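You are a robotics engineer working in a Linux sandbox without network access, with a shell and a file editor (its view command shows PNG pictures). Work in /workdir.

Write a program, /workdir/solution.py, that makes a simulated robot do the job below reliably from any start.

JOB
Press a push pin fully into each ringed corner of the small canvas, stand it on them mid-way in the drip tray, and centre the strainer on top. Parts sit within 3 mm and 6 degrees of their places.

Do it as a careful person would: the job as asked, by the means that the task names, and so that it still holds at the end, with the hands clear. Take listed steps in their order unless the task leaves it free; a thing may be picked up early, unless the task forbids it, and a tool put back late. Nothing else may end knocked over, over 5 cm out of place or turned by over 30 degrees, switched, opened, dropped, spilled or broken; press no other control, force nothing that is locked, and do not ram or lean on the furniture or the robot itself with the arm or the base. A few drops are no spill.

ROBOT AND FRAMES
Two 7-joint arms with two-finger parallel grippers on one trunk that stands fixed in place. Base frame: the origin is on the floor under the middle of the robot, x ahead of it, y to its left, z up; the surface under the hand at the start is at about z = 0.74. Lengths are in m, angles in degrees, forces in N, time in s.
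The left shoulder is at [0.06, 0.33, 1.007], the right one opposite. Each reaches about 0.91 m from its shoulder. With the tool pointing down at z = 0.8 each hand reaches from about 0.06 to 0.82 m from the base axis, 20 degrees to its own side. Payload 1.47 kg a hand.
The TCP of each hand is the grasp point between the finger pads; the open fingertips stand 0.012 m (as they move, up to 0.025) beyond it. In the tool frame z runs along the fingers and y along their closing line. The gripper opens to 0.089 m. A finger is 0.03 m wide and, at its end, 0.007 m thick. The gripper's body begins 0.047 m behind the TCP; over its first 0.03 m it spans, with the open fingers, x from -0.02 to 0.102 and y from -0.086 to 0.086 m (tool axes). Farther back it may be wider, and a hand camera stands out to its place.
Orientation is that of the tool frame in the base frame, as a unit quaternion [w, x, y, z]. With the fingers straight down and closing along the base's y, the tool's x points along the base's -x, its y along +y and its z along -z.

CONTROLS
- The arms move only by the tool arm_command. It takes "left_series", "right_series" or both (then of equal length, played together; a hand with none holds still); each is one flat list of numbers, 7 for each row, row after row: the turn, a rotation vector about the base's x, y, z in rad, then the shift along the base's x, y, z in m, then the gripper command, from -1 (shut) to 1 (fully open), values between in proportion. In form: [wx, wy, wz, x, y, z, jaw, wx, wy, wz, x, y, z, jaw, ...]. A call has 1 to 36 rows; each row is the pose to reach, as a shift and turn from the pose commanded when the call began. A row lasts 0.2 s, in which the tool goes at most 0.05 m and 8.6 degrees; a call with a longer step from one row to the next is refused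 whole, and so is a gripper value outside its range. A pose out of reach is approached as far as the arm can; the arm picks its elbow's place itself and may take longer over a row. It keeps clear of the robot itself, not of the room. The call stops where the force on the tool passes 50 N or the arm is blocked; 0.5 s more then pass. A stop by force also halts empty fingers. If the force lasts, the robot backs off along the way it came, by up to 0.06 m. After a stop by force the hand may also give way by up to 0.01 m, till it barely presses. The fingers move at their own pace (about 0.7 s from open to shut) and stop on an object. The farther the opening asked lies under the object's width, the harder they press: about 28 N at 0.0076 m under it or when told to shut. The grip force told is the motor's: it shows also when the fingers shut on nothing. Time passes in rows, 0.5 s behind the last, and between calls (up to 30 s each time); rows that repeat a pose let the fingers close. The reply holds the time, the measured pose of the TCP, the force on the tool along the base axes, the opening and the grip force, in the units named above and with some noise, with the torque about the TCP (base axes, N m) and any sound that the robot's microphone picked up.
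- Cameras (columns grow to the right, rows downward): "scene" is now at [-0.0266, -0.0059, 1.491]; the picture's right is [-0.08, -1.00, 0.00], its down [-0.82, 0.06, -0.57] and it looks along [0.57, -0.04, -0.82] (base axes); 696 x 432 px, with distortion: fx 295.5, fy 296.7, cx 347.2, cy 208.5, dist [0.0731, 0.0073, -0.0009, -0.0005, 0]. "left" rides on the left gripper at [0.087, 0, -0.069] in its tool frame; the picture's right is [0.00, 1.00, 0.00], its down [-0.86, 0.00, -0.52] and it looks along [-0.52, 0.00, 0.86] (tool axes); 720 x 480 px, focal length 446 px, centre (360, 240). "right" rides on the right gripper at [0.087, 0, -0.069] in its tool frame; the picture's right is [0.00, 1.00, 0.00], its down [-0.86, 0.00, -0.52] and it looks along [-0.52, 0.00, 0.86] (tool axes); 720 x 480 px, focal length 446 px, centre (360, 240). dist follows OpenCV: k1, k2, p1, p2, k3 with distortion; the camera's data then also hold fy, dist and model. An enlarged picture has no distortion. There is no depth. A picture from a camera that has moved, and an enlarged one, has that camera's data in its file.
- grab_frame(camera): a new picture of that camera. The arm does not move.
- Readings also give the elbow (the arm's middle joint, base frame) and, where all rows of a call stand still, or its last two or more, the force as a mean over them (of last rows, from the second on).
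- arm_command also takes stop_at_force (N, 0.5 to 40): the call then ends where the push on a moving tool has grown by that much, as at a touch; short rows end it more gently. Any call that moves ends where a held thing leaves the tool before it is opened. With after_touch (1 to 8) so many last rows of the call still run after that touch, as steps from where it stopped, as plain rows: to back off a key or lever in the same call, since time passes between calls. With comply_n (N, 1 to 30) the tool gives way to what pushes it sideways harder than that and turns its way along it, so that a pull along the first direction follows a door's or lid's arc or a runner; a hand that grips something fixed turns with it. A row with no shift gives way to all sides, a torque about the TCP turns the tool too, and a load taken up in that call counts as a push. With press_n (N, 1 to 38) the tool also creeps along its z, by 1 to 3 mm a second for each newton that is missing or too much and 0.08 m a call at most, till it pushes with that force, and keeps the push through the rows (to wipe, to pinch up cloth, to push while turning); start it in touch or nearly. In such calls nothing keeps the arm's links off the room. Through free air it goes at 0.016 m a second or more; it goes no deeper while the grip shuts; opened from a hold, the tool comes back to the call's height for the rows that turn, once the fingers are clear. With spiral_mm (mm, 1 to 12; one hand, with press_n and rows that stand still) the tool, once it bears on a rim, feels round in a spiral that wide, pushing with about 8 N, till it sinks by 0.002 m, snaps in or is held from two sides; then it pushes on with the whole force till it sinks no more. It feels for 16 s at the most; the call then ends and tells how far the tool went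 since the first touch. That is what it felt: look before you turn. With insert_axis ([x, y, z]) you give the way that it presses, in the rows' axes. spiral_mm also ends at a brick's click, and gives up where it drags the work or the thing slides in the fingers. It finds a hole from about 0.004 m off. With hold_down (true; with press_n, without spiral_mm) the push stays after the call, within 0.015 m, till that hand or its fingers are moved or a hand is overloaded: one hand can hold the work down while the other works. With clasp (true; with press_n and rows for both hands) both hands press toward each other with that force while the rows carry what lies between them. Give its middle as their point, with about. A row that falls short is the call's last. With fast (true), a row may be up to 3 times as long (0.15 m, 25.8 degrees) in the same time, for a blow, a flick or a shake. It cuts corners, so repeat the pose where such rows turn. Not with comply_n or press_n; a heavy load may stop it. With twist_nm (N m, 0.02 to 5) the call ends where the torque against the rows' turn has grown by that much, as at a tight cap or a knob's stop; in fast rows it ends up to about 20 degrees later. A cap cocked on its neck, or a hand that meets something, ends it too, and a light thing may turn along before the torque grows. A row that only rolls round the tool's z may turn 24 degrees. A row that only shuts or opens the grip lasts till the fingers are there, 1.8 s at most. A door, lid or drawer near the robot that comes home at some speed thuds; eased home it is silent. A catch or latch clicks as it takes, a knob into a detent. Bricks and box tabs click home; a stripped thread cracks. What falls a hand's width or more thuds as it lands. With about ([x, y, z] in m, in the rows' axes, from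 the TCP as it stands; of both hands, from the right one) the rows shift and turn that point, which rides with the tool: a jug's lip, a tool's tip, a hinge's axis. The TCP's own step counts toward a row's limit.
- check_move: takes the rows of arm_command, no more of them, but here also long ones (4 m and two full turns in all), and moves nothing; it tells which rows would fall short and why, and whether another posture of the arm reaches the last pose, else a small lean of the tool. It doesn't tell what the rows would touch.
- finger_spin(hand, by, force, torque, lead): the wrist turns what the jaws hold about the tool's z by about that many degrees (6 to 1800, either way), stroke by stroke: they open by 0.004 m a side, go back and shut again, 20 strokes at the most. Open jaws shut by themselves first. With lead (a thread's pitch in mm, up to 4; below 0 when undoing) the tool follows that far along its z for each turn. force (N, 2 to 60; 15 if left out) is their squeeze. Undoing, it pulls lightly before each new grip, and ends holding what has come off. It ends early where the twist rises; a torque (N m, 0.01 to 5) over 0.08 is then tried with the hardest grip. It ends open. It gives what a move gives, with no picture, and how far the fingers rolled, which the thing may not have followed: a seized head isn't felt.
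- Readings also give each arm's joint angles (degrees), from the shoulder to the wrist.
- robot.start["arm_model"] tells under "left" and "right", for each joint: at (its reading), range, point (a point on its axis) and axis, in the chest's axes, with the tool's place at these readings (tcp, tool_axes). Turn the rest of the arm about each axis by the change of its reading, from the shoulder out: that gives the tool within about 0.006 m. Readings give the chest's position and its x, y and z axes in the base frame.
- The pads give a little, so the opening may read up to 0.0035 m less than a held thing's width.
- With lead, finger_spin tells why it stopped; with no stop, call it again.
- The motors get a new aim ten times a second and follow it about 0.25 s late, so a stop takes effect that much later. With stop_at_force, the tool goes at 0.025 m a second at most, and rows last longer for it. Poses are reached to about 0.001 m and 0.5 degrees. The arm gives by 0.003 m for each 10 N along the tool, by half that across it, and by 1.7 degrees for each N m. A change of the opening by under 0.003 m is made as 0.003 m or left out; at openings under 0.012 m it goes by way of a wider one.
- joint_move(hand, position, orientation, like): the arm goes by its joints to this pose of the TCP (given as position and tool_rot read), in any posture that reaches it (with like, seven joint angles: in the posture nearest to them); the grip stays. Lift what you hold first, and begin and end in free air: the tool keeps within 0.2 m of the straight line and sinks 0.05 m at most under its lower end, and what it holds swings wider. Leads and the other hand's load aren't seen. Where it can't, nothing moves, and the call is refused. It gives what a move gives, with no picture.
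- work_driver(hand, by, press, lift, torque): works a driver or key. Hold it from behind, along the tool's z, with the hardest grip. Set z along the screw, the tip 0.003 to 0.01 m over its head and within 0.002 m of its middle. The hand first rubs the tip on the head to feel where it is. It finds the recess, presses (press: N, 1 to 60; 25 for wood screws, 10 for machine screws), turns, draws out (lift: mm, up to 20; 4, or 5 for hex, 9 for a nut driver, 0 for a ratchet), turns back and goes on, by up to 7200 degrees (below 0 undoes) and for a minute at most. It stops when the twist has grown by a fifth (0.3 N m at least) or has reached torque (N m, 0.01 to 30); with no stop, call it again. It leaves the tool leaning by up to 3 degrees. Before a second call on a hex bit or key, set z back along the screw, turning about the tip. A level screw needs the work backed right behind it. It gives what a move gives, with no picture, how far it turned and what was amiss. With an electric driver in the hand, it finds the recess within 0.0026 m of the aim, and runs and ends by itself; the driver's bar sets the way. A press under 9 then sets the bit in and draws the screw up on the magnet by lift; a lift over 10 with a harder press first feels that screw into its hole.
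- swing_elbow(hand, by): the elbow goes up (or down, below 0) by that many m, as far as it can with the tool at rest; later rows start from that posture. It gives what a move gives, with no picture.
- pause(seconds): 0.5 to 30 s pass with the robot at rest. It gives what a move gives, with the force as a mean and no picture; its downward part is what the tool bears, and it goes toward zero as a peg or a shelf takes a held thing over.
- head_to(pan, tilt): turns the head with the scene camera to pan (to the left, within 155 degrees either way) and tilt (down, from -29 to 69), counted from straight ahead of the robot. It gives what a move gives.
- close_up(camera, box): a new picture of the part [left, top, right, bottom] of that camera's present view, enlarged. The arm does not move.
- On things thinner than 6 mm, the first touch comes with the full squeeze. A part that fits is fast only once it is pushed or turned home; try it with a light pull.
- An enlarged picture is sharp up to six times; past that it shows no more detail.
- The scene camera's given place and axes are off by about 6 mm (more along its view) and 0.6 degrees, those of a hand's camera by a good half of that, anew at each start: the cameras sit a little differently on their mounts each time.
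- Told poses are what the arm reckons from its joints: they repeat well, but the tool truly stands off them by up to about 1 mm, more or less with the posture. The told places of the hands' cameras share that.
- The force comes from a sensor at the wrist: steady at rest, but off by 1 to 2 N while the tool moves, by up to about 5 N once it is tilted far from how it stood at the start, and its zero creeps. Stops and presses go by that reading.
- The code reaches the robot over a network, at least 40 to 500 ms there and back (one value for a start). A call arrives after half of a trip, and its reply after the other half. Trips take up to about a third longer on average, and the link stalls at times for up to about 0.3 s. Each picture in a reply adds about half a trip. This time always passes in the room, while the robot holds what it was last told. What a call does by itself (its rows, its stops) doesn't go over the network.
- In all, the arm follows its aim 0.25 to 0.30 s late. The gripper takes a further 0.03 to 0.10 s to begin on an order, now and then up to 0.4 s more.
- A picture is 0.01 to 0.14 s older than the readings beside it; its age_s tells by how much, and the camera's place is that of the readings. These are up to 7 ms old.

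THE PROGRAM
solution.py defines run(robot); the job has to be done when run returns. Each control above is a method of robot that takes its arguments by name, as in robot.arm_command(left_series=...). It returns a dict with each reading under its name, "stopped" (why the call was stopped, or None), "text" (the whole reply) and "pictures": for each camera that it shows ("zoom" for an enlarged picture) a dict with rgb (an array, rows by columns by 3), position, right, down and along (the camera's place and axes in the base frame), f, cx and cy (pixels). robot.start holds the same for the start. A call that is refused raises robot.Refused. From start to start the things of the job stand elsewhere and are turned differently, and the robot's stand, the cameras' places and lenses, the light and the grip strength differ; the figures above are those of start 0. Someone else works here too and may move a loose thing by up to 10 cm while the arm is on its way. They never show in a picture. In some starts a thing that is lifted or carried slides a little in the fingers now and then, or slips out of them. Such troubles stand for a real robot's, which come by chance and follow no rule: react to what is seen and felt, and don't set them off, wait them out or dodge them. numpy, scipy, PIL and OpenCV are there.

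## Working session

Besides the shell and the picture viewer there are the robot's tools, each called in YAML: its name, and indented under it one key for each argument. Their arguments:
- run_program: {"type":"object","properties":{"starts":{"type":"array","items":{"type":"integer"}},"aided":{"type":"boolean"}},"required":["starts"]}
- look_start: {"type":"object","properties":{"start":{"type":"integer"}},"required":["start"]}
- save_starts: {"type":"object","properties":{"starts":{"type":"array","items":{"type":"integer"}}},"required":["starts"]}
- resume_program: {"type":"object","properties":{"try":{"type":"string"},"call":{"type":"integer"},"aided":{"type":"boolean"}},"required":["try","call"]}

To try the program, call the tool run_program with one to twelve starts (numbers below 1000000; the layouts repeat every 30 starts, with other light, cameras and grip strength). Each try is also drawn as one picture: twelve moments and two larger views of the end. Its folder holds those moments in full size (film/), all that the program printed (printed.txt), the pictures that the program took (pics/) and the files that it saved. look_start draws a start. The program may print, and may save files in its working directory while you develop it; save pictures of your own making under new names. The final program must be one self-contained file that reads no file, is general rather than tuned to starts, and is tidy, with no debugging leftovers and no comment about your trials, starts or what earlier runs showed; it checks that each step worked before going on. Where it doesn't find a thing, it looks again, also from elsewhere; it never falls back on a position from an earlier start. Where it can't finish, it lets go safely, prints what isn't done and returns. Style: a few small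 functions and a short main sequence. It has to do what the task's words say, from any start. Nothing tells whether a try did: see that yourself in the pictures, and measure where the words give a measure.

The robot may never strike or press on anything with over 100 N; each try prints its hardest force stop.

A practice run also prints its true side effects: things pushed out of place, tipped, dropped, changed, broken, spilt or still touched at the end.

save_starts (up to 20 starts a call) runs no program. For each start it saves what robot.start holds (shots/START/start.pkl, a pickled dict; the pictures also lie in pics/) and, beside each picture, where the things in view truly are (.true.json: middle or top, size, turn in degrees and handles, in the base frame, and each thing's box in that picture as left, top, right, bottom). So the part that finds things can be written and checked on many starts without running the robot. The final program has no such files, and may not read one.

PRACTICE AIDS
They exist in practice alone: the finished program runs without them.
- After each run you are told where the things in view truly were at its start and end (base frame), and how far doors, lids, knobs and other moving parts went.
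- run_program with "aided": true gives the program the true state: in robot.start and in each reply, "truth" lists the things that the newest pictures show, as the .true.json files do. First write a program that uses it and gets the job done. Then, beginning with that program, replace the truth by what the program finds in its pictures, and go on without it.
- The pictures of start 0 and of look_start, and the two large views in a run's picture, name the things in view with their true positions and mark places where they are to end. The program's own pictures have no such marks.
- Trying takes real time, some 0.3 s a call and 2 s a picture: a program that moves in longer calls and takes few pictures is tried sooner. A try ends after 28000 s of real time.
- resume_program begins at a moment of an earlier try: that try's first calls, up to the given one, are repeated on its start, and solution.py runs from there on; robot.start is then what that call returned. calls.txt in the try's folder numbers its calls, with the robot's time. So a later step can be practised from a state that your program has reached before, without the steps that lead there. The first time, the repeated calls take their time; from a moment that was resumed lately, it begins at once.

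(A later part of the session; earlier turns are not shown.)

```bash
cd /workdir; ls; ls src dev runs; cat src/10_head.py src/20_robot.py
```

```text
dev
pics
runs
shots
solution.py
src
start0
dev:
base.py
dbg.py
e1.py
e2.py
e3.py
lib.py
m.png
meas1.py
mont.py
ov.py
ov0.png
ov1.png
ov2.png
ov2.py
ov3.png
ov3.py
ov4.png
t1.py
t2.py
t3.py
t4.py

runs:
002_start1
004_start0
005_start0
006_start0
006_start17
006_start19
006_start2
007_start0
008_start0
009_start0
010_start0
010_start11
010_start17
010_start19
010_start2
010_start23

src:
10_head.py
20_robot.py
30_vision.py
"""Press four push pins into a canvas, stand it in the drip tray and put the strainer on top."""
from dataclasses import dataclass, field

import cv2
import numpy as np
from scipy import ndimage
from scipy.optimize import least_squares
from scipy.spatial.transform import Rotation

HANDS = ("left", "right")
SIDE = {"left": 1.0, "right": -1.0}
SHOULDER = {hand: np.array([0.06, 0.33 * SIDE[hand], 1.007]) for hand in HANDS}
CAMERA_IN_TOOL = np.array([0.087, 0.0, -0.069])
CAMERA_TILT = 31.2
FULL_OPENING = 0.089
FINGER_HALF, FINGER_THICK, TIP = 0.015, 0.007, 0.025
MAX_STRETCH = 0.643
MAX_ELBOW_Y = 0.44
UP = np.array([0.0, 0.0, 1.0])

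TABLE = 0.74
CANVAS_HALF, CANVAS_THICK, OPENING_HALF, RING_OFFSET = 0.075, 0.017, 0.0485, 0.062
TRAY_HALF, TRAY_HEIGHT, TRAY_FLOOR, TRAY_WALL = 0.105, 0.014, 0.004, 0.006
CORK_HALF, CORK_HEIGHT = (0.075, 0.022), 0.020
STRAINER_RADIUS, STRAINER_RIM, STRAINER_HEIGHT, KNOB = 0.0268, 0.020, 0.034, 0.011
LEAFLET_HALF, LEAFLET_DEPTH, LEAFLET_HEIGHT = 0.21, 0.19, 0.265
PIN_LENGTH, NEEDLE = 0.020, 0.009
# Collar, waist and head of a pin: from, to (along the needle, from its root) and radius.
PIN_PARTS = ((-0.003, 0.0, 0.0075), (-0.017, -0.003, 0.0052), (-0.020, -0.017, 0.007))
CORNERS = np.array([[1, 1, 0], [-1, 1, 0], [-1, -1, 0], [1, -1, 0]])


class Trouble(Exception):
    """A step did not work out."""


# ---------------------------------------------------------------- geometry

def unit(v):
    return np.asarray(v, float) / np.linalg.norm(v, axis=-1, keepdims=True)


def turn(axis, degrees):
    return Rotation.from_rotvec(unit(axis) * np.radians(degrees)).as_matrix()


def level(degrees):
    """The horizontal unit vector with this heading."""
    radians = np.radians(degrees)
    return np.stack([np.cos(radians), np.sin(radians), 0 * radians], -1)


def heading(v):
    return np.degrees(np.arctan2(v[1], v[0]))


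def angle(a, b):
    return np.degrees(np.arccos(np.clip(unit(a) @ unit(b), -1, 1)))


def wrap(degrees, period=360):
    return (degrees + period / 2) % period - period / 2


def at_height(p, z):
    return np.array([p[0], p[1], z])


def swing(a, b):
    """The shortest rotation that takes direction a to direction b."""
    axis = np.cross(a, b)
    return turn(axis, angle(a, b)) if np.linalg.norm(axis) > 1e-9 else np.eye(3)


def frame(z, x):
    """Axes with this z and with x as near to the given one as can be."""
    z = unit(z)
    y = unit(np.cross(z, x))
    return np.column_stack([np.cross(y, z), y, z])


def pointing(camera_heading, lean=0.0):
    """Tool axes: fingers down, leaning by `lean` toward the side where the camera stands out."""
    out = level(camera_heading)
    return frame(np.sin(np.radians(lean)) * out - np.cos(np.radians(lean)) * UP, out + 1e-3 * lean * UP)


def other(hand):
    return HANDS[1 - HANDS.index(hand)]


def bearing(hand, p):
    return heading(p - SHOULDER[hand])


def stretch(hand, p, axes):
    """How far the wrist is from the shoulder at this pose; the arm is straight at 0.649 m."""
    back = SHOULDER[hand] - (p - 0.247 * axes[:, 2])
    along = back @ axes[:, 2]
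    return np.hypot(along, np.linalg.norm(back - along * axes[:, 2]) - 0.076)


# ---------------------------------------------------------------- the robot

class View:
    """A picture with its camera's place and axes (right, down, along)."""

    def __init__(self, picture, correction=np.zeros(6)):
        self.picture = picture
        self.rgb = picture["rgb"].astype(np.float32)
        axes = Rotation.from_matrix(np.column_stack([picture[k] for k in ("right", "down", "along")]))
        self.place = picture["position"] + axes.apply(correction[:3])
        self.axes = (axes * Rotation.from_rotvec(correction[3:])).as_matrix()
        self.focal = picture["f"]
        self.centre = np.array([picture["cx"], picture["cy"]]) - 0.5

    def pixel(self, points):
        local = (points - self.place) @ self.axes
        return self.centre + self.focal * local[..., :2] / np.maximum(local[..., 2:], 1e-3)

    def ray(self, pixels):
        flat = (np.asarray(pixels, float) - self.centre) / self.focal
        return flat @ self.axes[:, :2].T + self.axes[:, 2]

    def on_level(self, pixels, z):
        ray = self.ray(pixels)
        return self.place + ray * (z - self.place[2]) / ray[..., 2:]

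    def past_fingers(self):
        """The picture with NaN where the open fingers may hide the scene."""
        if self.focal > 600:
            return self.rgb
        rows, columns = np.indices(self.rgb.shape[:2])
        across = np.abs(columns - self.centre[0]) / self.focal
        hidden = ((rows - self.centre[1]) / self.focal > 0.12) & (across > 0.3)
        dark = cv2.dilate((self.rgb.max(2) < 62).astype(np.uint8), np.ones((7, 7))) > 0
        return np.where((hidden & dark)[..., None], np.float32(np.nan), self.rgb)

    def sample(self, image, points):
        """The image's values where these points are seen; NaN outside of the picture."""
        u, v = np.moveaxis(self.pixel(points).astype(np.float32), -1, 0)
        return cv2.remap(image, u, v, cv2.INTER_LINEAR, borderValue=(np.nan,) * 3)


class Arm:
    """Kinematics of one arm, from the model that the robot gives."""

    def __init__(self, hand, start):
        model = start["arm_model"][hand]
        self.hand = hand
        self.zero = np.array(model["at"])
        self.limits = np.array(model["range"]).T + [[6], [-6]]
        self.points = np.array(model["point"] + [model["tcp"]]) + start["chest position"]
        self.joint_axes = unit(model["axis"])
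        self.tool = Rotation.from_matrix(np.array(model["tool_axes"]).T).as_matrix()

    def chain(self, joints):
        """The joints' places with the TCP last, the joints' axes, and the tool's axes."""
        turns = Rotation.from_rotvec(self.joint_axes * np.radians(joints - self.zero)[:, None]).as_matrix()
        points, axes, total = [self.points[0]], [], np.eye(3)
        for k in range(7):
            axes.append(total @ self.joint_axes[k])
            total = total @ turns[k]
            points.append(points[-1] + total @ (self.points[k + 1] - self.points[k]))
        return np.array(points), np.array(axes), total @ self.tool

    def solve(self, p, tool):
        """Joint angles for this pose with the elbow upright and the wrist bent, or None."""
        if stretch(self.hand, p, tool) > MAX_STRETCH:
            return None
        toward = bearing(self.hand, p - 0.247 * tool[:, 2])
        twist = wrap(heading(swing(tool[:, 2], -UP) @ tool[:, 0]) - toward)
        joints = np.array([-SIDE[self.hand] * toward, 10, 0, 100, 0, 70, SIDE[self.hand] * twist])
        for step in range(40):
            points, axes, now = self.chain(joints)
            error = np.r_[p - points[-1], 0.3 * Rotation.from_matrix(tool @ now.T).as_rotvec()]
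            if step > 5 and np.abs(error).max() < 3e-4:
                sound = joints[5] > 15 and joints[3] < 168 and abs(points[3, 1]) < MAX_ELBOW_Y
                return joints if sound else None
            jacobian = np.vstack([np.cross(axes, points[-1] - points[:7]).T, 0.3 * axes.T])
            wanted = np.radians(np.clip(joints, *self.limits) - joints)
            firmness = np.where(np.abs(joints - self.limits).min(0) < 0.01, 3.0, 0.004)
            wanted[2], firmness[2] = -np.radians(joints[2]), 0.008
            change = np.linalg.lstsq(np.vstack([jacobian, np.diag(firmness)]),
                                     np.r_[error, firmness * wanted], rcond=None)[0]
            joints = np.clip(joints + np.degrees(change) / max(1, np.abs(change).max() / 0.4), *self.limits)
        return None


class Body:
    """Absolute motions, grips and pictures on top of the robot's controls."""

    def __init__(self, robot):
        self.robot = robot
        self.told = dict(robot.start)
        self.arms = {hand: Arm(hand, robot.start) for hand in HANDS}
        self.opening = {hand: FULL_OPENING for hand in HANDS}
        self.correction = {hand: np.zeros(6) for hand in HANDS}

    def call(self, control, **arguments):
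        reply = getattr(self.robot, control)(**arguments)
        self.told.update(reply)
        return reply

    def pose(self, hand):
        w, x, y, z = self.told[hand + "_tool_rot"]
        return np.array(self.told[hand + "_position"]), Rotation.from_quat([x, y, z, w]).as_matrix()

    def width(self, hand):
        return self.told[hand + "_gripper_width"]

    def play(self, paths, **options):
        """Follows {hand: [(place, axes, opening), ...]}; returns why it stopped, if it did."""
        length = max(map(len, paths.values()))
        for first in range(0, length, 36):
            series = {}
            for hand, path in paths.items():
                p0, axes0 = self.pose(hand)
                rows = []
                for p, axes, opening in (path + path[-1:] * length)[first:min(first + 36, length)]:
                    rows += [*Rotation.from_matrix(axes @ axes0.T).as_rotvec(), *(p - p0),
                             2 * opening / FULL_OPENING - 1]
                    self.opening[hand] = opening
                series[hand + "_series"] = [float(value) for value in rows]
            stopped = self.call("arm_command", **series, **options)["stopped"]
            if stopped:
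                return stopped
        return None

    def line(self, hand, p, axes=None, speed=0.15):
        """The straight path to this pose."""
        p0, axes0 = self.pose(hand)
        spin = Rotation.from_matrix((axes0 if axes is None else axes) @ axes0.T).as_rotvec()
        steps = int(max(np.linalg.norm(p - p0) / (0.2 * speed), np.degrees(np.linalg.norm(spin)) / 7)) + 1
        return [(p0 + s * (p - p0), Rotation.from_rotvec(s * spin).as_matrix() @ axes0, self.opening[hand])
                for s in np.arange(1, steps + 1) / steps]

    def go(self, hand, p, axes=None, speed=0.15):
        """A short straight move, checked for arrival."""
        axes = self.pose(hand)[1] if axes is None else axes
        for _ in range(3):
            stopped = self.play({hand: self.line(hand, p, axes, speed)})
            if self.is_at(hand, p, axes):
                return
            if stopped:
                break
        raise Trouble(f"the {hand} hand did not get to its place ({stopped or 'out of reach'})")

    def travel(self, hand, p, axes):
        """A long move by the joints through free air, which ends with the elbow upright."""
        joints = self.arms[hand].solve(p, axes)
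        if joints is None:
            raise Trouble(f"the {hand} hand can't reach its place")
        x, y, z, w = Rotation.from_matrix(axes).as_quat()
        self.call("joint_move", hand=hand, position=p.tolist(), orientation=[w, x, y, z], like=joints.tolist())
        if not self.is_at(hand, p, axes):
            self.go(hand, p, axes)

    def is_at(self, hand, p, axes):
        now, now_axes = self.pose(hand)
        return (np.linalg.norm(now - p) < 0.002
                and Rotation.from_matrix(axes @ now_axes.T).magnitude() < np.radians(1.2))

    def shift(self, hand, by, speed=0.1):
        self.go(hand, self.pose(hand)[0] + by, speed=speed)

    def feel(self, hand, by, force, speed=0.012):
        """Moves straight until the push has grown by this force; tells whether it did."""
        return bool(self.play({hand: self.line(hand, self.pose(hand)[0] + by, speed=speed)},
                              stop_at_force=force))

    def grip(self, hand, opening):
        self.play({hand: [(*self.pose(hand), opening)] * 2})
        return self.width(hand)

    def look(self, hand, at=None, zoom=6.0):
        """A picture from this hand's camera; with `at`, enlarged around that point."""
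        if at is None:
            picture = self.call("grab_frame", camera=hand)["pictures"][hand]
        else:
            p, axes = self.pose(hand)
            tilt = np.radians(CAMERA_TILT)
            along = axes @ [-np.sin(tilt), 0, np.cos(tilt)]
            wide = View(dict(rgb=np.zeros(0), position=p + axes @ CAMERA_IN_TOOL, along=along,
                             right=axes[:, 1], down=np.cross(along, axes[:, 1]),
                             **{k: self.robot.start["pictures"][hand][k] for k in ("f", "cx", "cy")}),
                        self.correction[hand])
            size = np.array(self.robot.start["pictures"][hand]["rgb"].shape[1::-1])
            half = size / 2 / zoom
            middle = np.clip(wide.pixel(at), half, size - half)
            box = [int(round(value)) for value in (*(middle - half), *(middle + half))]
            picture = self.call("close_up", camera=hand, box=box)["pictures"]["zoom"]
        return View(picture, self.correction[hand])


def camera_pose(target, distance, camera_heading, lean=CAMERA_TILT):
    """The tool's pose at which its camera looks at the target from this distance."""
    axes = pointing(camera_heading, lean)
    along = pointing(camera_heading, lean - CAMERA_TILT)[:, 2]
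    return target - distance * along - axes @ CAMERA_IN_TOOL, axes


def park_pose(hand):
    return np.array([0.31, 0.33 * SIDE[hand], 1.06]), pointing(0)
```

```bash
cd /workdir; cat src/30_vision.py
```

```text
# ---------------------------------------------------------------- flat things

@dataclass
class Spot:
    """Where a thing stands: the middle of its top and its turn about the vertical."""
    place: np.ndarray
    yaw: float = 0.0

    def world(self, points):
        return self.place + np.asarray(points) @ turn(UP, self.yaw).T

    def local(self, points):
        return (points - self.place) @ turn(UP, self.yaw)


def ratio(rgb, a, b):
    return np.log((rgb[..., a] + 12) / (rgb[..., b] + 12))


def warmth(rgb):
    """High on wood and cork; low on fabric, metal and the tray."""
    return ratio(rgb, 0, 2)


def coldness(rgb):
    return -warmth(rgb)


def redness(rgb):
    return ratio(rgb, 0, 1)


def lightness(rgb):
    return np.log(rgb[..., 0] + 12)


def greenness(rgb):
    """Above zero on the pins, but not on lime or teal paint."""
    return np.minimum(ratio(rgb, 1, 0) - 0.3, ratio(rgb, 1, 2) - 0.17)


def canvas_pattern(u, v):
    far, near = np.maximum(abs(u), abs(v)), np.minimum(abs(u), abs(v))
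    white = (far < OPENING_HALF) | ((far > 0.063) & (far < CANVAS_HALF) & (near < 0.05))
    return np.where(far < CANVAS_HALF + 0.008, white, np.nan)


def box_pattern(half_u, half_v, border, depth=1.0):
    def pattern(u, v):
        outside = np.maximum(abs(u) - half_u, abs(v) - half_v)
        return np.where((outside < border) & (outside > -depth), outside < 0, np.nan)
    return pattern


def disc_pattern(u, v):
    return np.where(np.hypot(u, v) < STRAINER_RADIUS + 0.014, np.hypot(u, v) < STRAINER_RADIUS, np.nan)


def leaflet_pattern(u, v):
    return np.where((abs(u) < LEAFLET_HALF + 0.01) & (abs(v) < 0.022), (v > 0) & (abs(u) < LEAFLET_HALF), np.nan)


def top_view(views, middle, half, cell=0.002):
    """The level of `middle` as seen from above, out of the steepest views; NaN where unseen."""
    steps = np.arange(-half, half + cell / 2, cell)
    points = middle + np.stack(np.meshgrid(steps, steps, [0.0]), -1)[:, :, 0]
    picture = np.full(points.shape, np.nan, np.float32)
    best = np.zeros(points.shape[:2])
    for view in views:
        colours = view.sample(view.past_fingers(), points)
        steep = unit(view.place - points)[..., 2] * np.isfinite(colours[..., 0])
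        picture[steep > best] = colours[steep > best]
        best = np.maximum(best, steep)
    return picture, points


def search(views, feature, pattern, size, middle, half, yaws):
    """The spot within `half` of `middle` where the pattern fits best, and how well (up to 1)."""
    cell, cells = 0.002, int(size / 0.002)
    picture, points = top_view(views, middle, half + cells * cell, cell)
    seen = np.isfinite(picture[..., 0]).astype(np.float32)
    values = np.nan_to_num(feature(picture) - np.nanmedian(feature(picture)))
    steps = np.arange(-cells, cells + 1) * cell
    grid = np.stack(np.meshgrid(steps, steps, [0.0]), -1)[:, :, 0]
    best = None, 0.0
    for yaw in yaws:
        wanted = pattern(*np.moveaxis(grid @ turn(UP, yaw), -1, 0)[:2])
        used, wanted = np.isfinite(wanted), np.nan_to_num(wanted)
        count, total, squares, inside, product = (
            cv2.matchTemplate(image, kernel.astype(np.float32), cv2.TM_CCORR) for image, kernel in
            ((seen, used), (values, used), (values ** 2, used), (seen, wanted), (values, wanted)))
        count = np.maximum(count, 1)
        spread = (squares - total ** 2 / count + count * 0.02 ** 2) * (inside - inside ** 2 / count)
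        score = (product - total * inside / count) / np.sqrt(np.maximum(spread, 1e-3))
        score *= np.minimum(1, count / (0.8 * used.sum())) ** 2
        row, column = np.unravel_index(score.argmax(), score.shape)
        if score[row, column] > best[1]:
            best = Spot(points[row + cells, column + cells], yaw), float(score[row, column])
    return best


def box_edges(half_u, half_v, corner=0.006, facing=1):
    """Points along a rectangle's sides, short of the corners, and their normals."""
    points, normals = [], []
    for k, (out, along) in enumerate([(half_u, half_v), (half_v, half_u)] * 2):
        for s in np.linspace(corner - along, along - corner, 24):
            points.append(out * level(90 * k) + s * level(90 * k + 90))
            normals.append(facing * level(90 * k))
    return np.array(points), np.array(normals)


def circle_edges(radius, facing=1):
    normals = level(np.arange(0, 360, 6.0))
    return radius * normals, facing * normals


def snap(view, feature, spot, edges, reach=0.005):
    """Moves an outline onto edges where the feature falls along the normals.

    Returns the spot and the share of the outline that lies on such an edge.
    """
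    local, local_normals = edges
    blur = max(0.6, 0.0003 * view.focal / np.linalg.norm(spot.place - view.place))
    image = cv2.GaussianBlur(feature(view.past_fingers()), None, blur)
    for span in (reach, 0.002):
        points, normals = spot.world(local), local_normals @ turn(UP, spot.yaw).T
        steps = np.linspace(-span, span, 81)
        profiles = view.sample(image, points[:, None] + steps[:, None] * normals[:, None])
        slopes = np.nan_to_num(-ndimage.gaussian_filter1d(profiles, 0.0003 / (span / 40), order=1))
        peak = slopes.max(1, keepdims=True)
        weights = np.maximum(slopes - 0.7 * peak, 0) + 1e-12
        offsets = weights @ steps / weights.sum(1)
        found = peak[:, 0] > max(0.25 * np.percentile(peak, 75), 0.6 * span / 40 / 0.02)
        if found.sum() < 8:
            return spot, 0.0
        arms = points - spot.place
        design = np.column_stack([normals[:, :2], np.cross(arms, normals)[:, 2], (arms * normals).sum(1)])[found]
        fit = least_squares(lambda x: np.r_[(design @ x - offsets[found]) * 1e3, 5 * x[2], 20 * x[3]], np.zeros(4),
                            loss="soft_l1", f_scale=0.2)
        spot = Spot(spot.place + [*fit.x[:2], 0], spot.yaw + np.degrees(fit.x[2]))
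        local = local * (1 + np.clip(fit.x[3], -0.04, 0.04))
    return spot, np.sum(np.abs(fit.fun[:-2]) < 0.6) / len(local)


@dataclass
class Shape:
    """How a flat thing is recognised."""
    name: str
    height: float
    feature: object
    pattern: object
    size: float
    yaws: object
    edges: tuple
    least_score: float = 0.6
    least_share: float = 0.45

    def find(self, views, near, half):
        spot, score = search(views, self.feature, self.pattern, self.size,
                             at_height(near, TABLE + self.height), half, self.yaws)
        if score < self.least_score:
            return None
        spot, share = max((snap(view, self.feature, spot, self.edges) for view in views), key=lambda fit: fit[1])
        return spot if share >= self.least_share else None


CANVAS = Shape("canvas", CANVAS_THICK, coldness, canvas_pattern, 0.12, range(0, 90, 3),
               box_edges(0.063, 0.063, 0.018, -1))
TRAY = Shape("drip tray", TRAY_HEIGHT - 0.001, coldness, box_pattern(TRAY_HALF, TRAY_HALF, 0.016, 0.025), 0.17,
             range(0, 90, 3), box_edges(TRAY_HALF, TRAY_HALF, 0.018))
CORK = Shape("cork block", CORK_HEIGHT, redness, box_pattern(*CORK_HALF, 0.012), 0.096, range(0, 180, 3),
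             box_edges(*CORK_HALF), 0.5, 0.0)
STRAINER = Shape("strainer", STRAINER_RIM, coldness, disc_pattern, 0.042, [0], circle_edges(STRAINER_RADIUS))
LEAFLET = Shape("leaflet", 0.0, coldness, leaflet_pattern, 0.222, range(-70, 26, 2),
                (np.outer(np.linspace(-0.19, 0.19, 60), level(0)), np.tile(level(-90), (60, 1))), 0.6, 0.3)


def ring_places(canvas):
    return canvas.world(RING_OFFSET * CORNERS)


def find_ring(view, near, reach=0.003):
    """The middle of the ring at about this place, or None."""
    outer, inner = circle_edges(0.006, -1), circle_edges(0.0045)
    spot, share = snap(view, lightness, Spot(near), outer, reach)
    if share > 0.6:
        again, share = snap(view, lightness, spot, inner, 0.0012)
        if share > 0.6:
            return (spot.place + again.place) / 2
    return None


def camera_correction(sightings, canvas):
    """The camera's offset on its mount, from [(picture, ring number, pixel)], and the misfit in px."""
    def misfit(x):
        rings = ring_places(Spot(canvas.place + x[6:9], canvas.yaw + np.degrees(x[9])))
        views = {id(picture): View(dict(picture, rgb=np.zeros(0)), x[:6]) for picture, _, _ in sightings}
        errors = [views[id(picture)].pixel(rings[k]) - pixel for picture, k, pixel in sightings]
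        return np.r_[np.ravel(errors), x[:3] / 0.01, x[3:6] / 0.012, x[8] / 0.001]
    fit = least_squares(misfit, np.zeros(10), x_scale=0.001)
    return fit.x[:6], np.sqrt(np.mean(fit.fun[:-7] ** 2))


# ---------------------------------------------------------------- pins

@dataclass
class Pin:
    """A pin's pose: the root of its needle and the way that the needle points."""
    root: np.ndarray
    axis: np.ndarray

    def at(self, along):
        return self.root + along * self.axis

    @property
    def middle(self):
        return self.at(-PIN_LENGTH / 2)

    def rims(self, count=32):
        """For each of the pin's parts, points on its two rims."""
        across = swing(UP, self.axis * np.sign(self.axis[2] or 1))
        circle = level(np.arange(count) * 360 / count) @ across.T
        return [np.vstack([self.at(a) + radius * circle, self.at(b) + radius * circle])
                for a, b, radius in PIN_PARTS]


def green_places(views, middle, half):
    """The middles of the pin-sized green patches on the table."""
    picture, points = top_view(views, at_height(middle, TABLE + 0.01), half, 0.001)
    density = cv2.GaussianBlur((greenness(picture) > 0).astype(np.float32), None, 5.0)
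    places = []
    for row, column in np.argwhere((density == ndimage.maximum_filter(density, 13)) & (density > 0.3)):
        if all(np.linalg.norm(points[row, column] - place) > 0.012 for place in places):
            places.append(points[row, column])
    return places


def green_outline(view, near):
    """Pixels on the outline of what is green around this place."""
    scale = view.focal / np.linalg.norm(near - view.place)
    rgb = cv2.GaussianBlur(view.rgb, None, 1.2)
    core = cv2.morphologyEx((greenness(rgb) > 0).astype(np.uint8), cv2.MORPH_OPEN, np.ones((3, 3)))
    tint = 0.68 * ratio(rgb, 1, 0) + 0.32 * ratio(rgb, 1, 2)
    gap = cv2.distanceTransform(1 - core, cv2.DIST_L2, 3) / scale
    around = tint[(gap > 0.003) & (gap < 0.006)]
    if len(around) == 0:
        return np.zeros((0, 2))
    green = ((gap < 0.0022) & (tint > np.median(around) + 0.085)).astype(np.uint8)
    green = cv2.morphologyEx(green, cv2.MORPH_OPEN, np.ones((3, 3)))
    green = cv2.morphologyEx(green, cv2.MORPH_CLOSE, np.ones((7, 7)))
    outlines = [line[:, 0] for line in cv2.findContours(green, cv2.RETR_EXTERNAL, cv2.CHAIN_APPROX_NONE)[0]
                if cv2.contourArea(line) > 12e-6 * scale ** 2]
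    pixels = np.vstack(outlines + [np.zeros((0, 2), int)])
    inside = (pixels > 1).all(1) & (pixels < np.array(green.shape[::-1]) - 2).all(1)
    pixels = pixels[inside & (np.linalg.norm(pixels - view.pixel(near), axis=1) < 0.021 * scale)]
    return pixels[::max(1, len(pixels) // 130)].astype(float)


def outline_misfit(view, pixels, pin):
    """How far these pixels lie outside of the pin's silhouette, in mm."""
    gaps = []
    for rims in pin.rims():
        hull = view.pixel(rims)
        hull = hull[cv2.convexHull(hull.astype(np.float32), returnPoints=False)[:, 0]]
        normals = unit((np.roll(hull, -1, 0) - hull) @ [[0, -1], [1, 0]])
        gaps.append((pixels @ normals.T - (hull * normals).sum(1)).max(1))
    return np.min(gaps, 0) * 1e3 * np.linalg.norm(pin.middle - view.place) / view.focal


def needle_evidence(view, pin):
    """Above zero if the picture shows a needle where this pose has one, below zero if it shows none."""
    sight = unit(view.place - pin.root)
    side = unit(np.cross(pin.axis, sight) + 1e-9)
    along = np.linspace(0.002, NEEDLE - 0.001, 12)
    if pin.axis @ sight < 0:
        along = along[along * np.tan(np.radians(angle(pin.axis, -sight))) > 0.0085]
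    if len(along) == 0:
        return 0.0
    across = np.array([-0.0021, -0.0004, 0.0, 0.0004, 0.0021])
    colours = np.log(view.sample(view.rgb, pin.at(along[:, None, None]) + across[:, None] * side) + 12)
    tones = np.dstack([colours[..., 0] - colours[..., 2], colours[..., 0] - colours[..., 1], colours[..., 1] / 3])
    contrast = np.linalg.norm(tones[:, 1:4, None] - tones[:, None, ::4], axis=-1).min(2).max(1)
    return np.nansum(np.clip(contrast / 0.08 - 1, -1, 1)) / 12


def fit_pin(views, guesses, depth_slack=0.004):
    """The pose, near one of the guesses, whose silhouette fits the green outline; None if none does."""
    outlines = [(view, green_outline(view, guesses[0].middle)) for view in views]
    if min(len(pixels) for _, pixels in outlines) < 40:
        return None

    def misfit(pin):
        return np.concatenate([outline_misfit(view, pixels, pin) for view, pixels in outlines])

    def cost(pin):
        return np.mean(np.minimum(np.abs(misfit(pin)), 1.0))

    def refine(guess, tolerance):
        across = frame(guess.axis, np.roll(guess.axis, 1) * [1, -1, 0.5])[:, :2]

        def moved(x):
            axis = unit(guess.axis + across @ x[3:] / 10)
            return Pin(guess.middle + x[:3] / 1e3 + axis * PIN_LENGTH / 2, axis)
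        return moved(least_squares(
            lambda x: np.r_[misfit(moved(x - 10)), (x[:3] - 10) * 1e-4 / depth_slack], np.full(5, 10.0),
            loss="cauchy", f_scale=tolerance, diff_step=1e-3, max_nfev=20, ftol=1e-3).x - 10)

    best = min((refine(guess, 0.7) for guess in sorted(guesses, key=cost)[:6]), key=cost)
    options = [best] if len(guesses) == 1 else [best, Pin(best.at(-PIN_LENGTH), -best.axis)]
    best = min((refine(option, 0.15) for option in options),
               key=lambda pin: cost(pin) - 0.1 * np.mean([needle_evidence(view, pin) for view in views]))
    return best if np.mean(np.abs(misfit(best)) < 0.35) > 0.45 else None


def any_pin(middle):
    """Guesses for a pin with its middle here, pointing any way."""
    axes = [unit(level(yaw) + rise * UP) for yaw in range(0, 360, 20) for rise in (0, -0.6)] + [UP, -UP]
    return [Pin(middle + axis * PIN_LENGTH / 2, axis) for axis in axes]
```

```bash
cd /workdir; cat dev/lib.py dev/dbg.py dev/e2.py dev/t3.py dev/ov2.py; cat shots/0/*.true.json | head -c 100; ls shots/0 shots/0/pics
```

```text
import glob,pickle,json
for _f in sorted(glob.glob('/workdir/src/*.py')): exec(compile(open(_f).read(),_f,'exec'))
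np.set_printoptions(precision=4,suppress=True,linewidth=170)
def start(s): return pickle.load(open(f'/workdir/shots/{s}/start.pkl','rb'))
def loadpic(f):
    p=json.load(open(f[:-4]+'.json')); p={k:np.array(v) if isinstance(v,list) else v for k,v in p.items()}
    p['rgb']=cv2.imread(f)[...,::-1].copy(); return p
def data(run):
    meta,T=pickle.load(open(f'/workdir/runs/{run}/data.pkl','rb'))
    for k,(h,p,at) in meta.items(): p['rgb']=cv2.imdecode(p['rgb'],1)
    return meta,T
def mont(ims,cols,sc=.5,out='/workdir/dev/m.png',names=None):
    o=[]
    for k,i in enumerate(ims):
        i=np.nan_to_num(i)
        if i.ndim==2: i=np.dstack([i]*3)
        i=cv2.resize(np.clip(i,0,255).astype(np.uint8),None,fx=sc,fy=sc,interpolation=cv2.INTER_AREA)
        if names: cv2.putText(i,str(names[k]),(3,14),0,.45,(255,0,0),1)
        o.append(i)
    H=max(i.shape[0] for i in o);W=max(i.shape[1] for i in o)
    o=[np.pad(i,((0,H-i.shape[0]),(0,W-i.shape[1]),(0,0))) for i in o]
    while len(o)%cols:o.append(o[0]*0)
    cv2.imwrite(out,np.vstack([np.hstack(o[i:i+cols]) for i in range(0,len(o),cols)])[...,::-1])

import pickle as _pk
def show(b, h, tag=''):
    L = b.told
    print(tag, h, 't', L['time_s'], L[h + '_position'], 'F', L[h + '_contact_force'], 'w', L[h + '_gripper_width'], L[h + '_finger_force'], 'q', [round(q) for q in L[h + '_joint angles']], 'stop', L['stopped'], [l for l in L['text'].split('\n') if not l.startswith(('left_','right_','chest','head','time_s','left joints','right joints','truth'))])
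def truth(b, name):
    return [t for t in b.told['truth'] if name in t['name']]

def run(robot):
    b = Body(robot)
    T = {}
    def seen():
        tr = b.told['truth']
        for t in (tr['things'] if isinstance(tr, dict) else tr): T[(t['name'], tuple(t['centre']))] = t
    seen()
    meta = {}
    def look(h, tag, at=None, zoom=6):
        v = b.look(h, at, zoom); seen(); meta[tag] = (h, v.picture, at); return v
    def view(h, P, d, opts):
        for rel, lean in opts:
            pose = camera_pose(P, d, bearing(h, P) + rel, lean)
            if b.arms[h].solve(*pose) is not None:
                b.travel(h, *pose); return True
        print('no view', h, P, d)
    down = [(r, 31) for r in (0, 30, -30, 60, -60, 90, -90)]
    for h in HANDS:
        b.go(h, at_height(b.pose(h)[0], 1.06)); b.travel(h, *park_pose(h))
    view('right', np.array([.45, 0.03, TABLE]), .48, down); look('right', 'survey0')
    view('right', np.array([.70, -0.03, TABLE]), .48, down); look('right', 'survey1')
    cv = np.array([t for t in T.values() if 'white canvas' in t['name']][0]['centre'])
    cv[2] = .757
    pins = [np.array(t['centre']) for t in T.values() if 'pin' in t['name']]
    for i, P in enumerate(pins):
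        for k, opts in enumerate([[(-s*r, 35) for r in (0, 30, 60, 90, 120) for s in (1,-1)], [(0, 0), (0, 10), (0, 20), (60, 20)]]):
            if view('right', P, .22, opts): look('right', f'pin{i}_{k}', P)
        look('right', f'pinwide{i}')
    for n, d, z in (('tray', .36, None), ('cork', .3, None), ('strainer', .24, 4)):
        P = np.array([t for t in T.values() if n in t['name']][0]['centre'])
        if view('right', P, d, down): look('right', n, P if z else None, z)
    if view('right', P, d, [(r,l) for l in (0,10,20) for r in (0,90,-90)]): look('right', 'strainer2', P, 4)
    for h in ('right', 'left'):
        if h == 'left':
            b.travel('right', *park_pose('right'))
            view('left', np.array([.55, .2, TABLE]), .48, [(r, 31) for r in (0,-30,30,60,90)]); look('left', 'survey2')
        for k, (rel, lean) in enumerate([(0, 5), (90, 35), (-90, 35)]):
            if view(h, cv, .28, [(rel, lean), (rel, lean-15), (rel*.6, lean)]): look(h, f'cal{h}{k}')
    b.travel('left', *park_pose('left'))
    for k,(h,p,at) in meta.items(): p['rgb']=cv2.imencode('.png',p['rgb'])[1]
    _pk.dump((meta, list(T.values())), open('data.pkl', 'wb'))
exec(open('dev/lib.py').read())
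import sys,time
def tr(T,n): return [t for t in T if n in t['name']]
for run in sys.argv[1:]:
    m,T=data(run); print('=====',run)
    corr={}
    cv=tr(T,'white canvas')[0]
    for h in HANDS:
        S=[]
        for k in range(3):
            if f'cal{h}{k}' not in m: continue
            p=m[f'cal{h}{k}'][1]; v=View(p); c=CANVAS.find([v],np.array(cv['centre']),.05)
            if k==0: c0=c
            c.yaw=c0.yaw+wrap(c.yaw-c0.yaw,90)
            for i,r in enumerate(ring_places(c)):
                r=find_ring(v,r)
                if r is not None: S.append((p,i,v.pixel(r)))
        corr[h],e=camera_correction(S,c0); print(h,len(S),corr[h][:3]*1e3,np.degrees(corr[h][3:]),round(e,2))
    V={k:View(p,corr[h]) for k,(h,p,at) in m.items()}
    sv=[V[f'survey{i}'] for i in range(3)]
    for sh,n in ((CANVAS,'white canvas'),(TRAY,'tray'),(CORK,'cork'),(STRAINER,'strainer'),(LEAFLET,'leaflet')):
        t0=time.time(); near=np.array([.57,0.,0])
        sp,sc=search(sv,sh.feature,sh.pattern,sh.size,at_height(near,TABLE+sh.height),.33,sh.yaws)
        fits=[snap(v,sh.feature,sp,sh.edges) for v in sv]; sp,share=max(fits,key=lambda f:f[1])
        t=tr(T,n)
        if t:
            t=t[0]; c=np.array(t['centre'])
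            if n=='leaflet': c=c-level(t['yaw']+90)*.0965
            print(f'{n:13s} score {sc:.2f} share {share:.2f}',((sp.place-c)[:2]*1e3).round(1),round(wrap(sp.yaw-t['yaw'],90),1),round(time.time()-t0,1))
        else: print(n,sp,sc,share)
    print(np.array(green_places(sv,np.array([.57,0,0]),.36))[:,:2].round(3).tolist())
    for i,t in enumerate(tr(T,'pin')[:4]):
        t0=time.time(); at=m[f'pin{i}_0'][2]; t=min(tr(T,'pin'),key=lambda t:np.linalg.norm(t['centre']-at))
        g=any_pin(at_height(at,.75)+[.002,-.002,0])
        for vs in ([0,1],[1]):
            vv=[V[f'pin{i}_{k}'] for k in vs]
            pin=fit_pin(vv,g)
            if pin is None: print('  none',vs); continue
            r=np.concatenate([outline_misfit(v,green_outline(v,at),pin) for v in vv])
            print('  pin',vs,((pin.at(-.0055)-t['centre'])*1e3).round(1),'tilt',round(angle(pin.axis,-UP),1),t['tilt'],'head',round(heading(pin.axis),1),t['yaw'],'in',np.mean(abs(r)<.35).round(2),'med',np.median(r).round(2),'ndl',[round(float(needle_evidence(v,q)),1) for q in (pin,Pin(pin.at(-.02),-pin.axis)) for v in vv],round(time.time()-t0,1))
import pickle,json,numpy as np,cv2
ab={'cork block':'cork','drip tray':'tray','large push pin':'pin','pouring strainer':'str','small white canvas':'cv','canvas leaflet':'leaf'}
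for s in range(14,30):
    th={}
    for c in ['scene','left','right']:
        for t in json.load(open(f'shots/{s}/pics/000_{c}.true.json'))['things']:
            th[(t['name'],tuple(t['centre']))]=t
    print(s,' '.join(f"{ab[t['name']]}({t['centre'][0]:.2f},{t['centre'][1]:.2f}|{t['yaw']:.0f}"+(f"|T{t['tilt']}" if t['tilt'] not in(0,92) or ('pin' in t['name'] and t['tilt']==0) else '')+")" for k,t in sorted(th.items()) if t['name'] in ab))
shots/0:
pics
start.pkl

shots/0/pics:
000_left.json
000_left.png
000_left.true.json
000_right.json
000_right.png
000_right.true.json
000_scene.json
000_scene.png
000_scene.true.jsoncat: 'shots/0/*.true.json': No such file or directory
```

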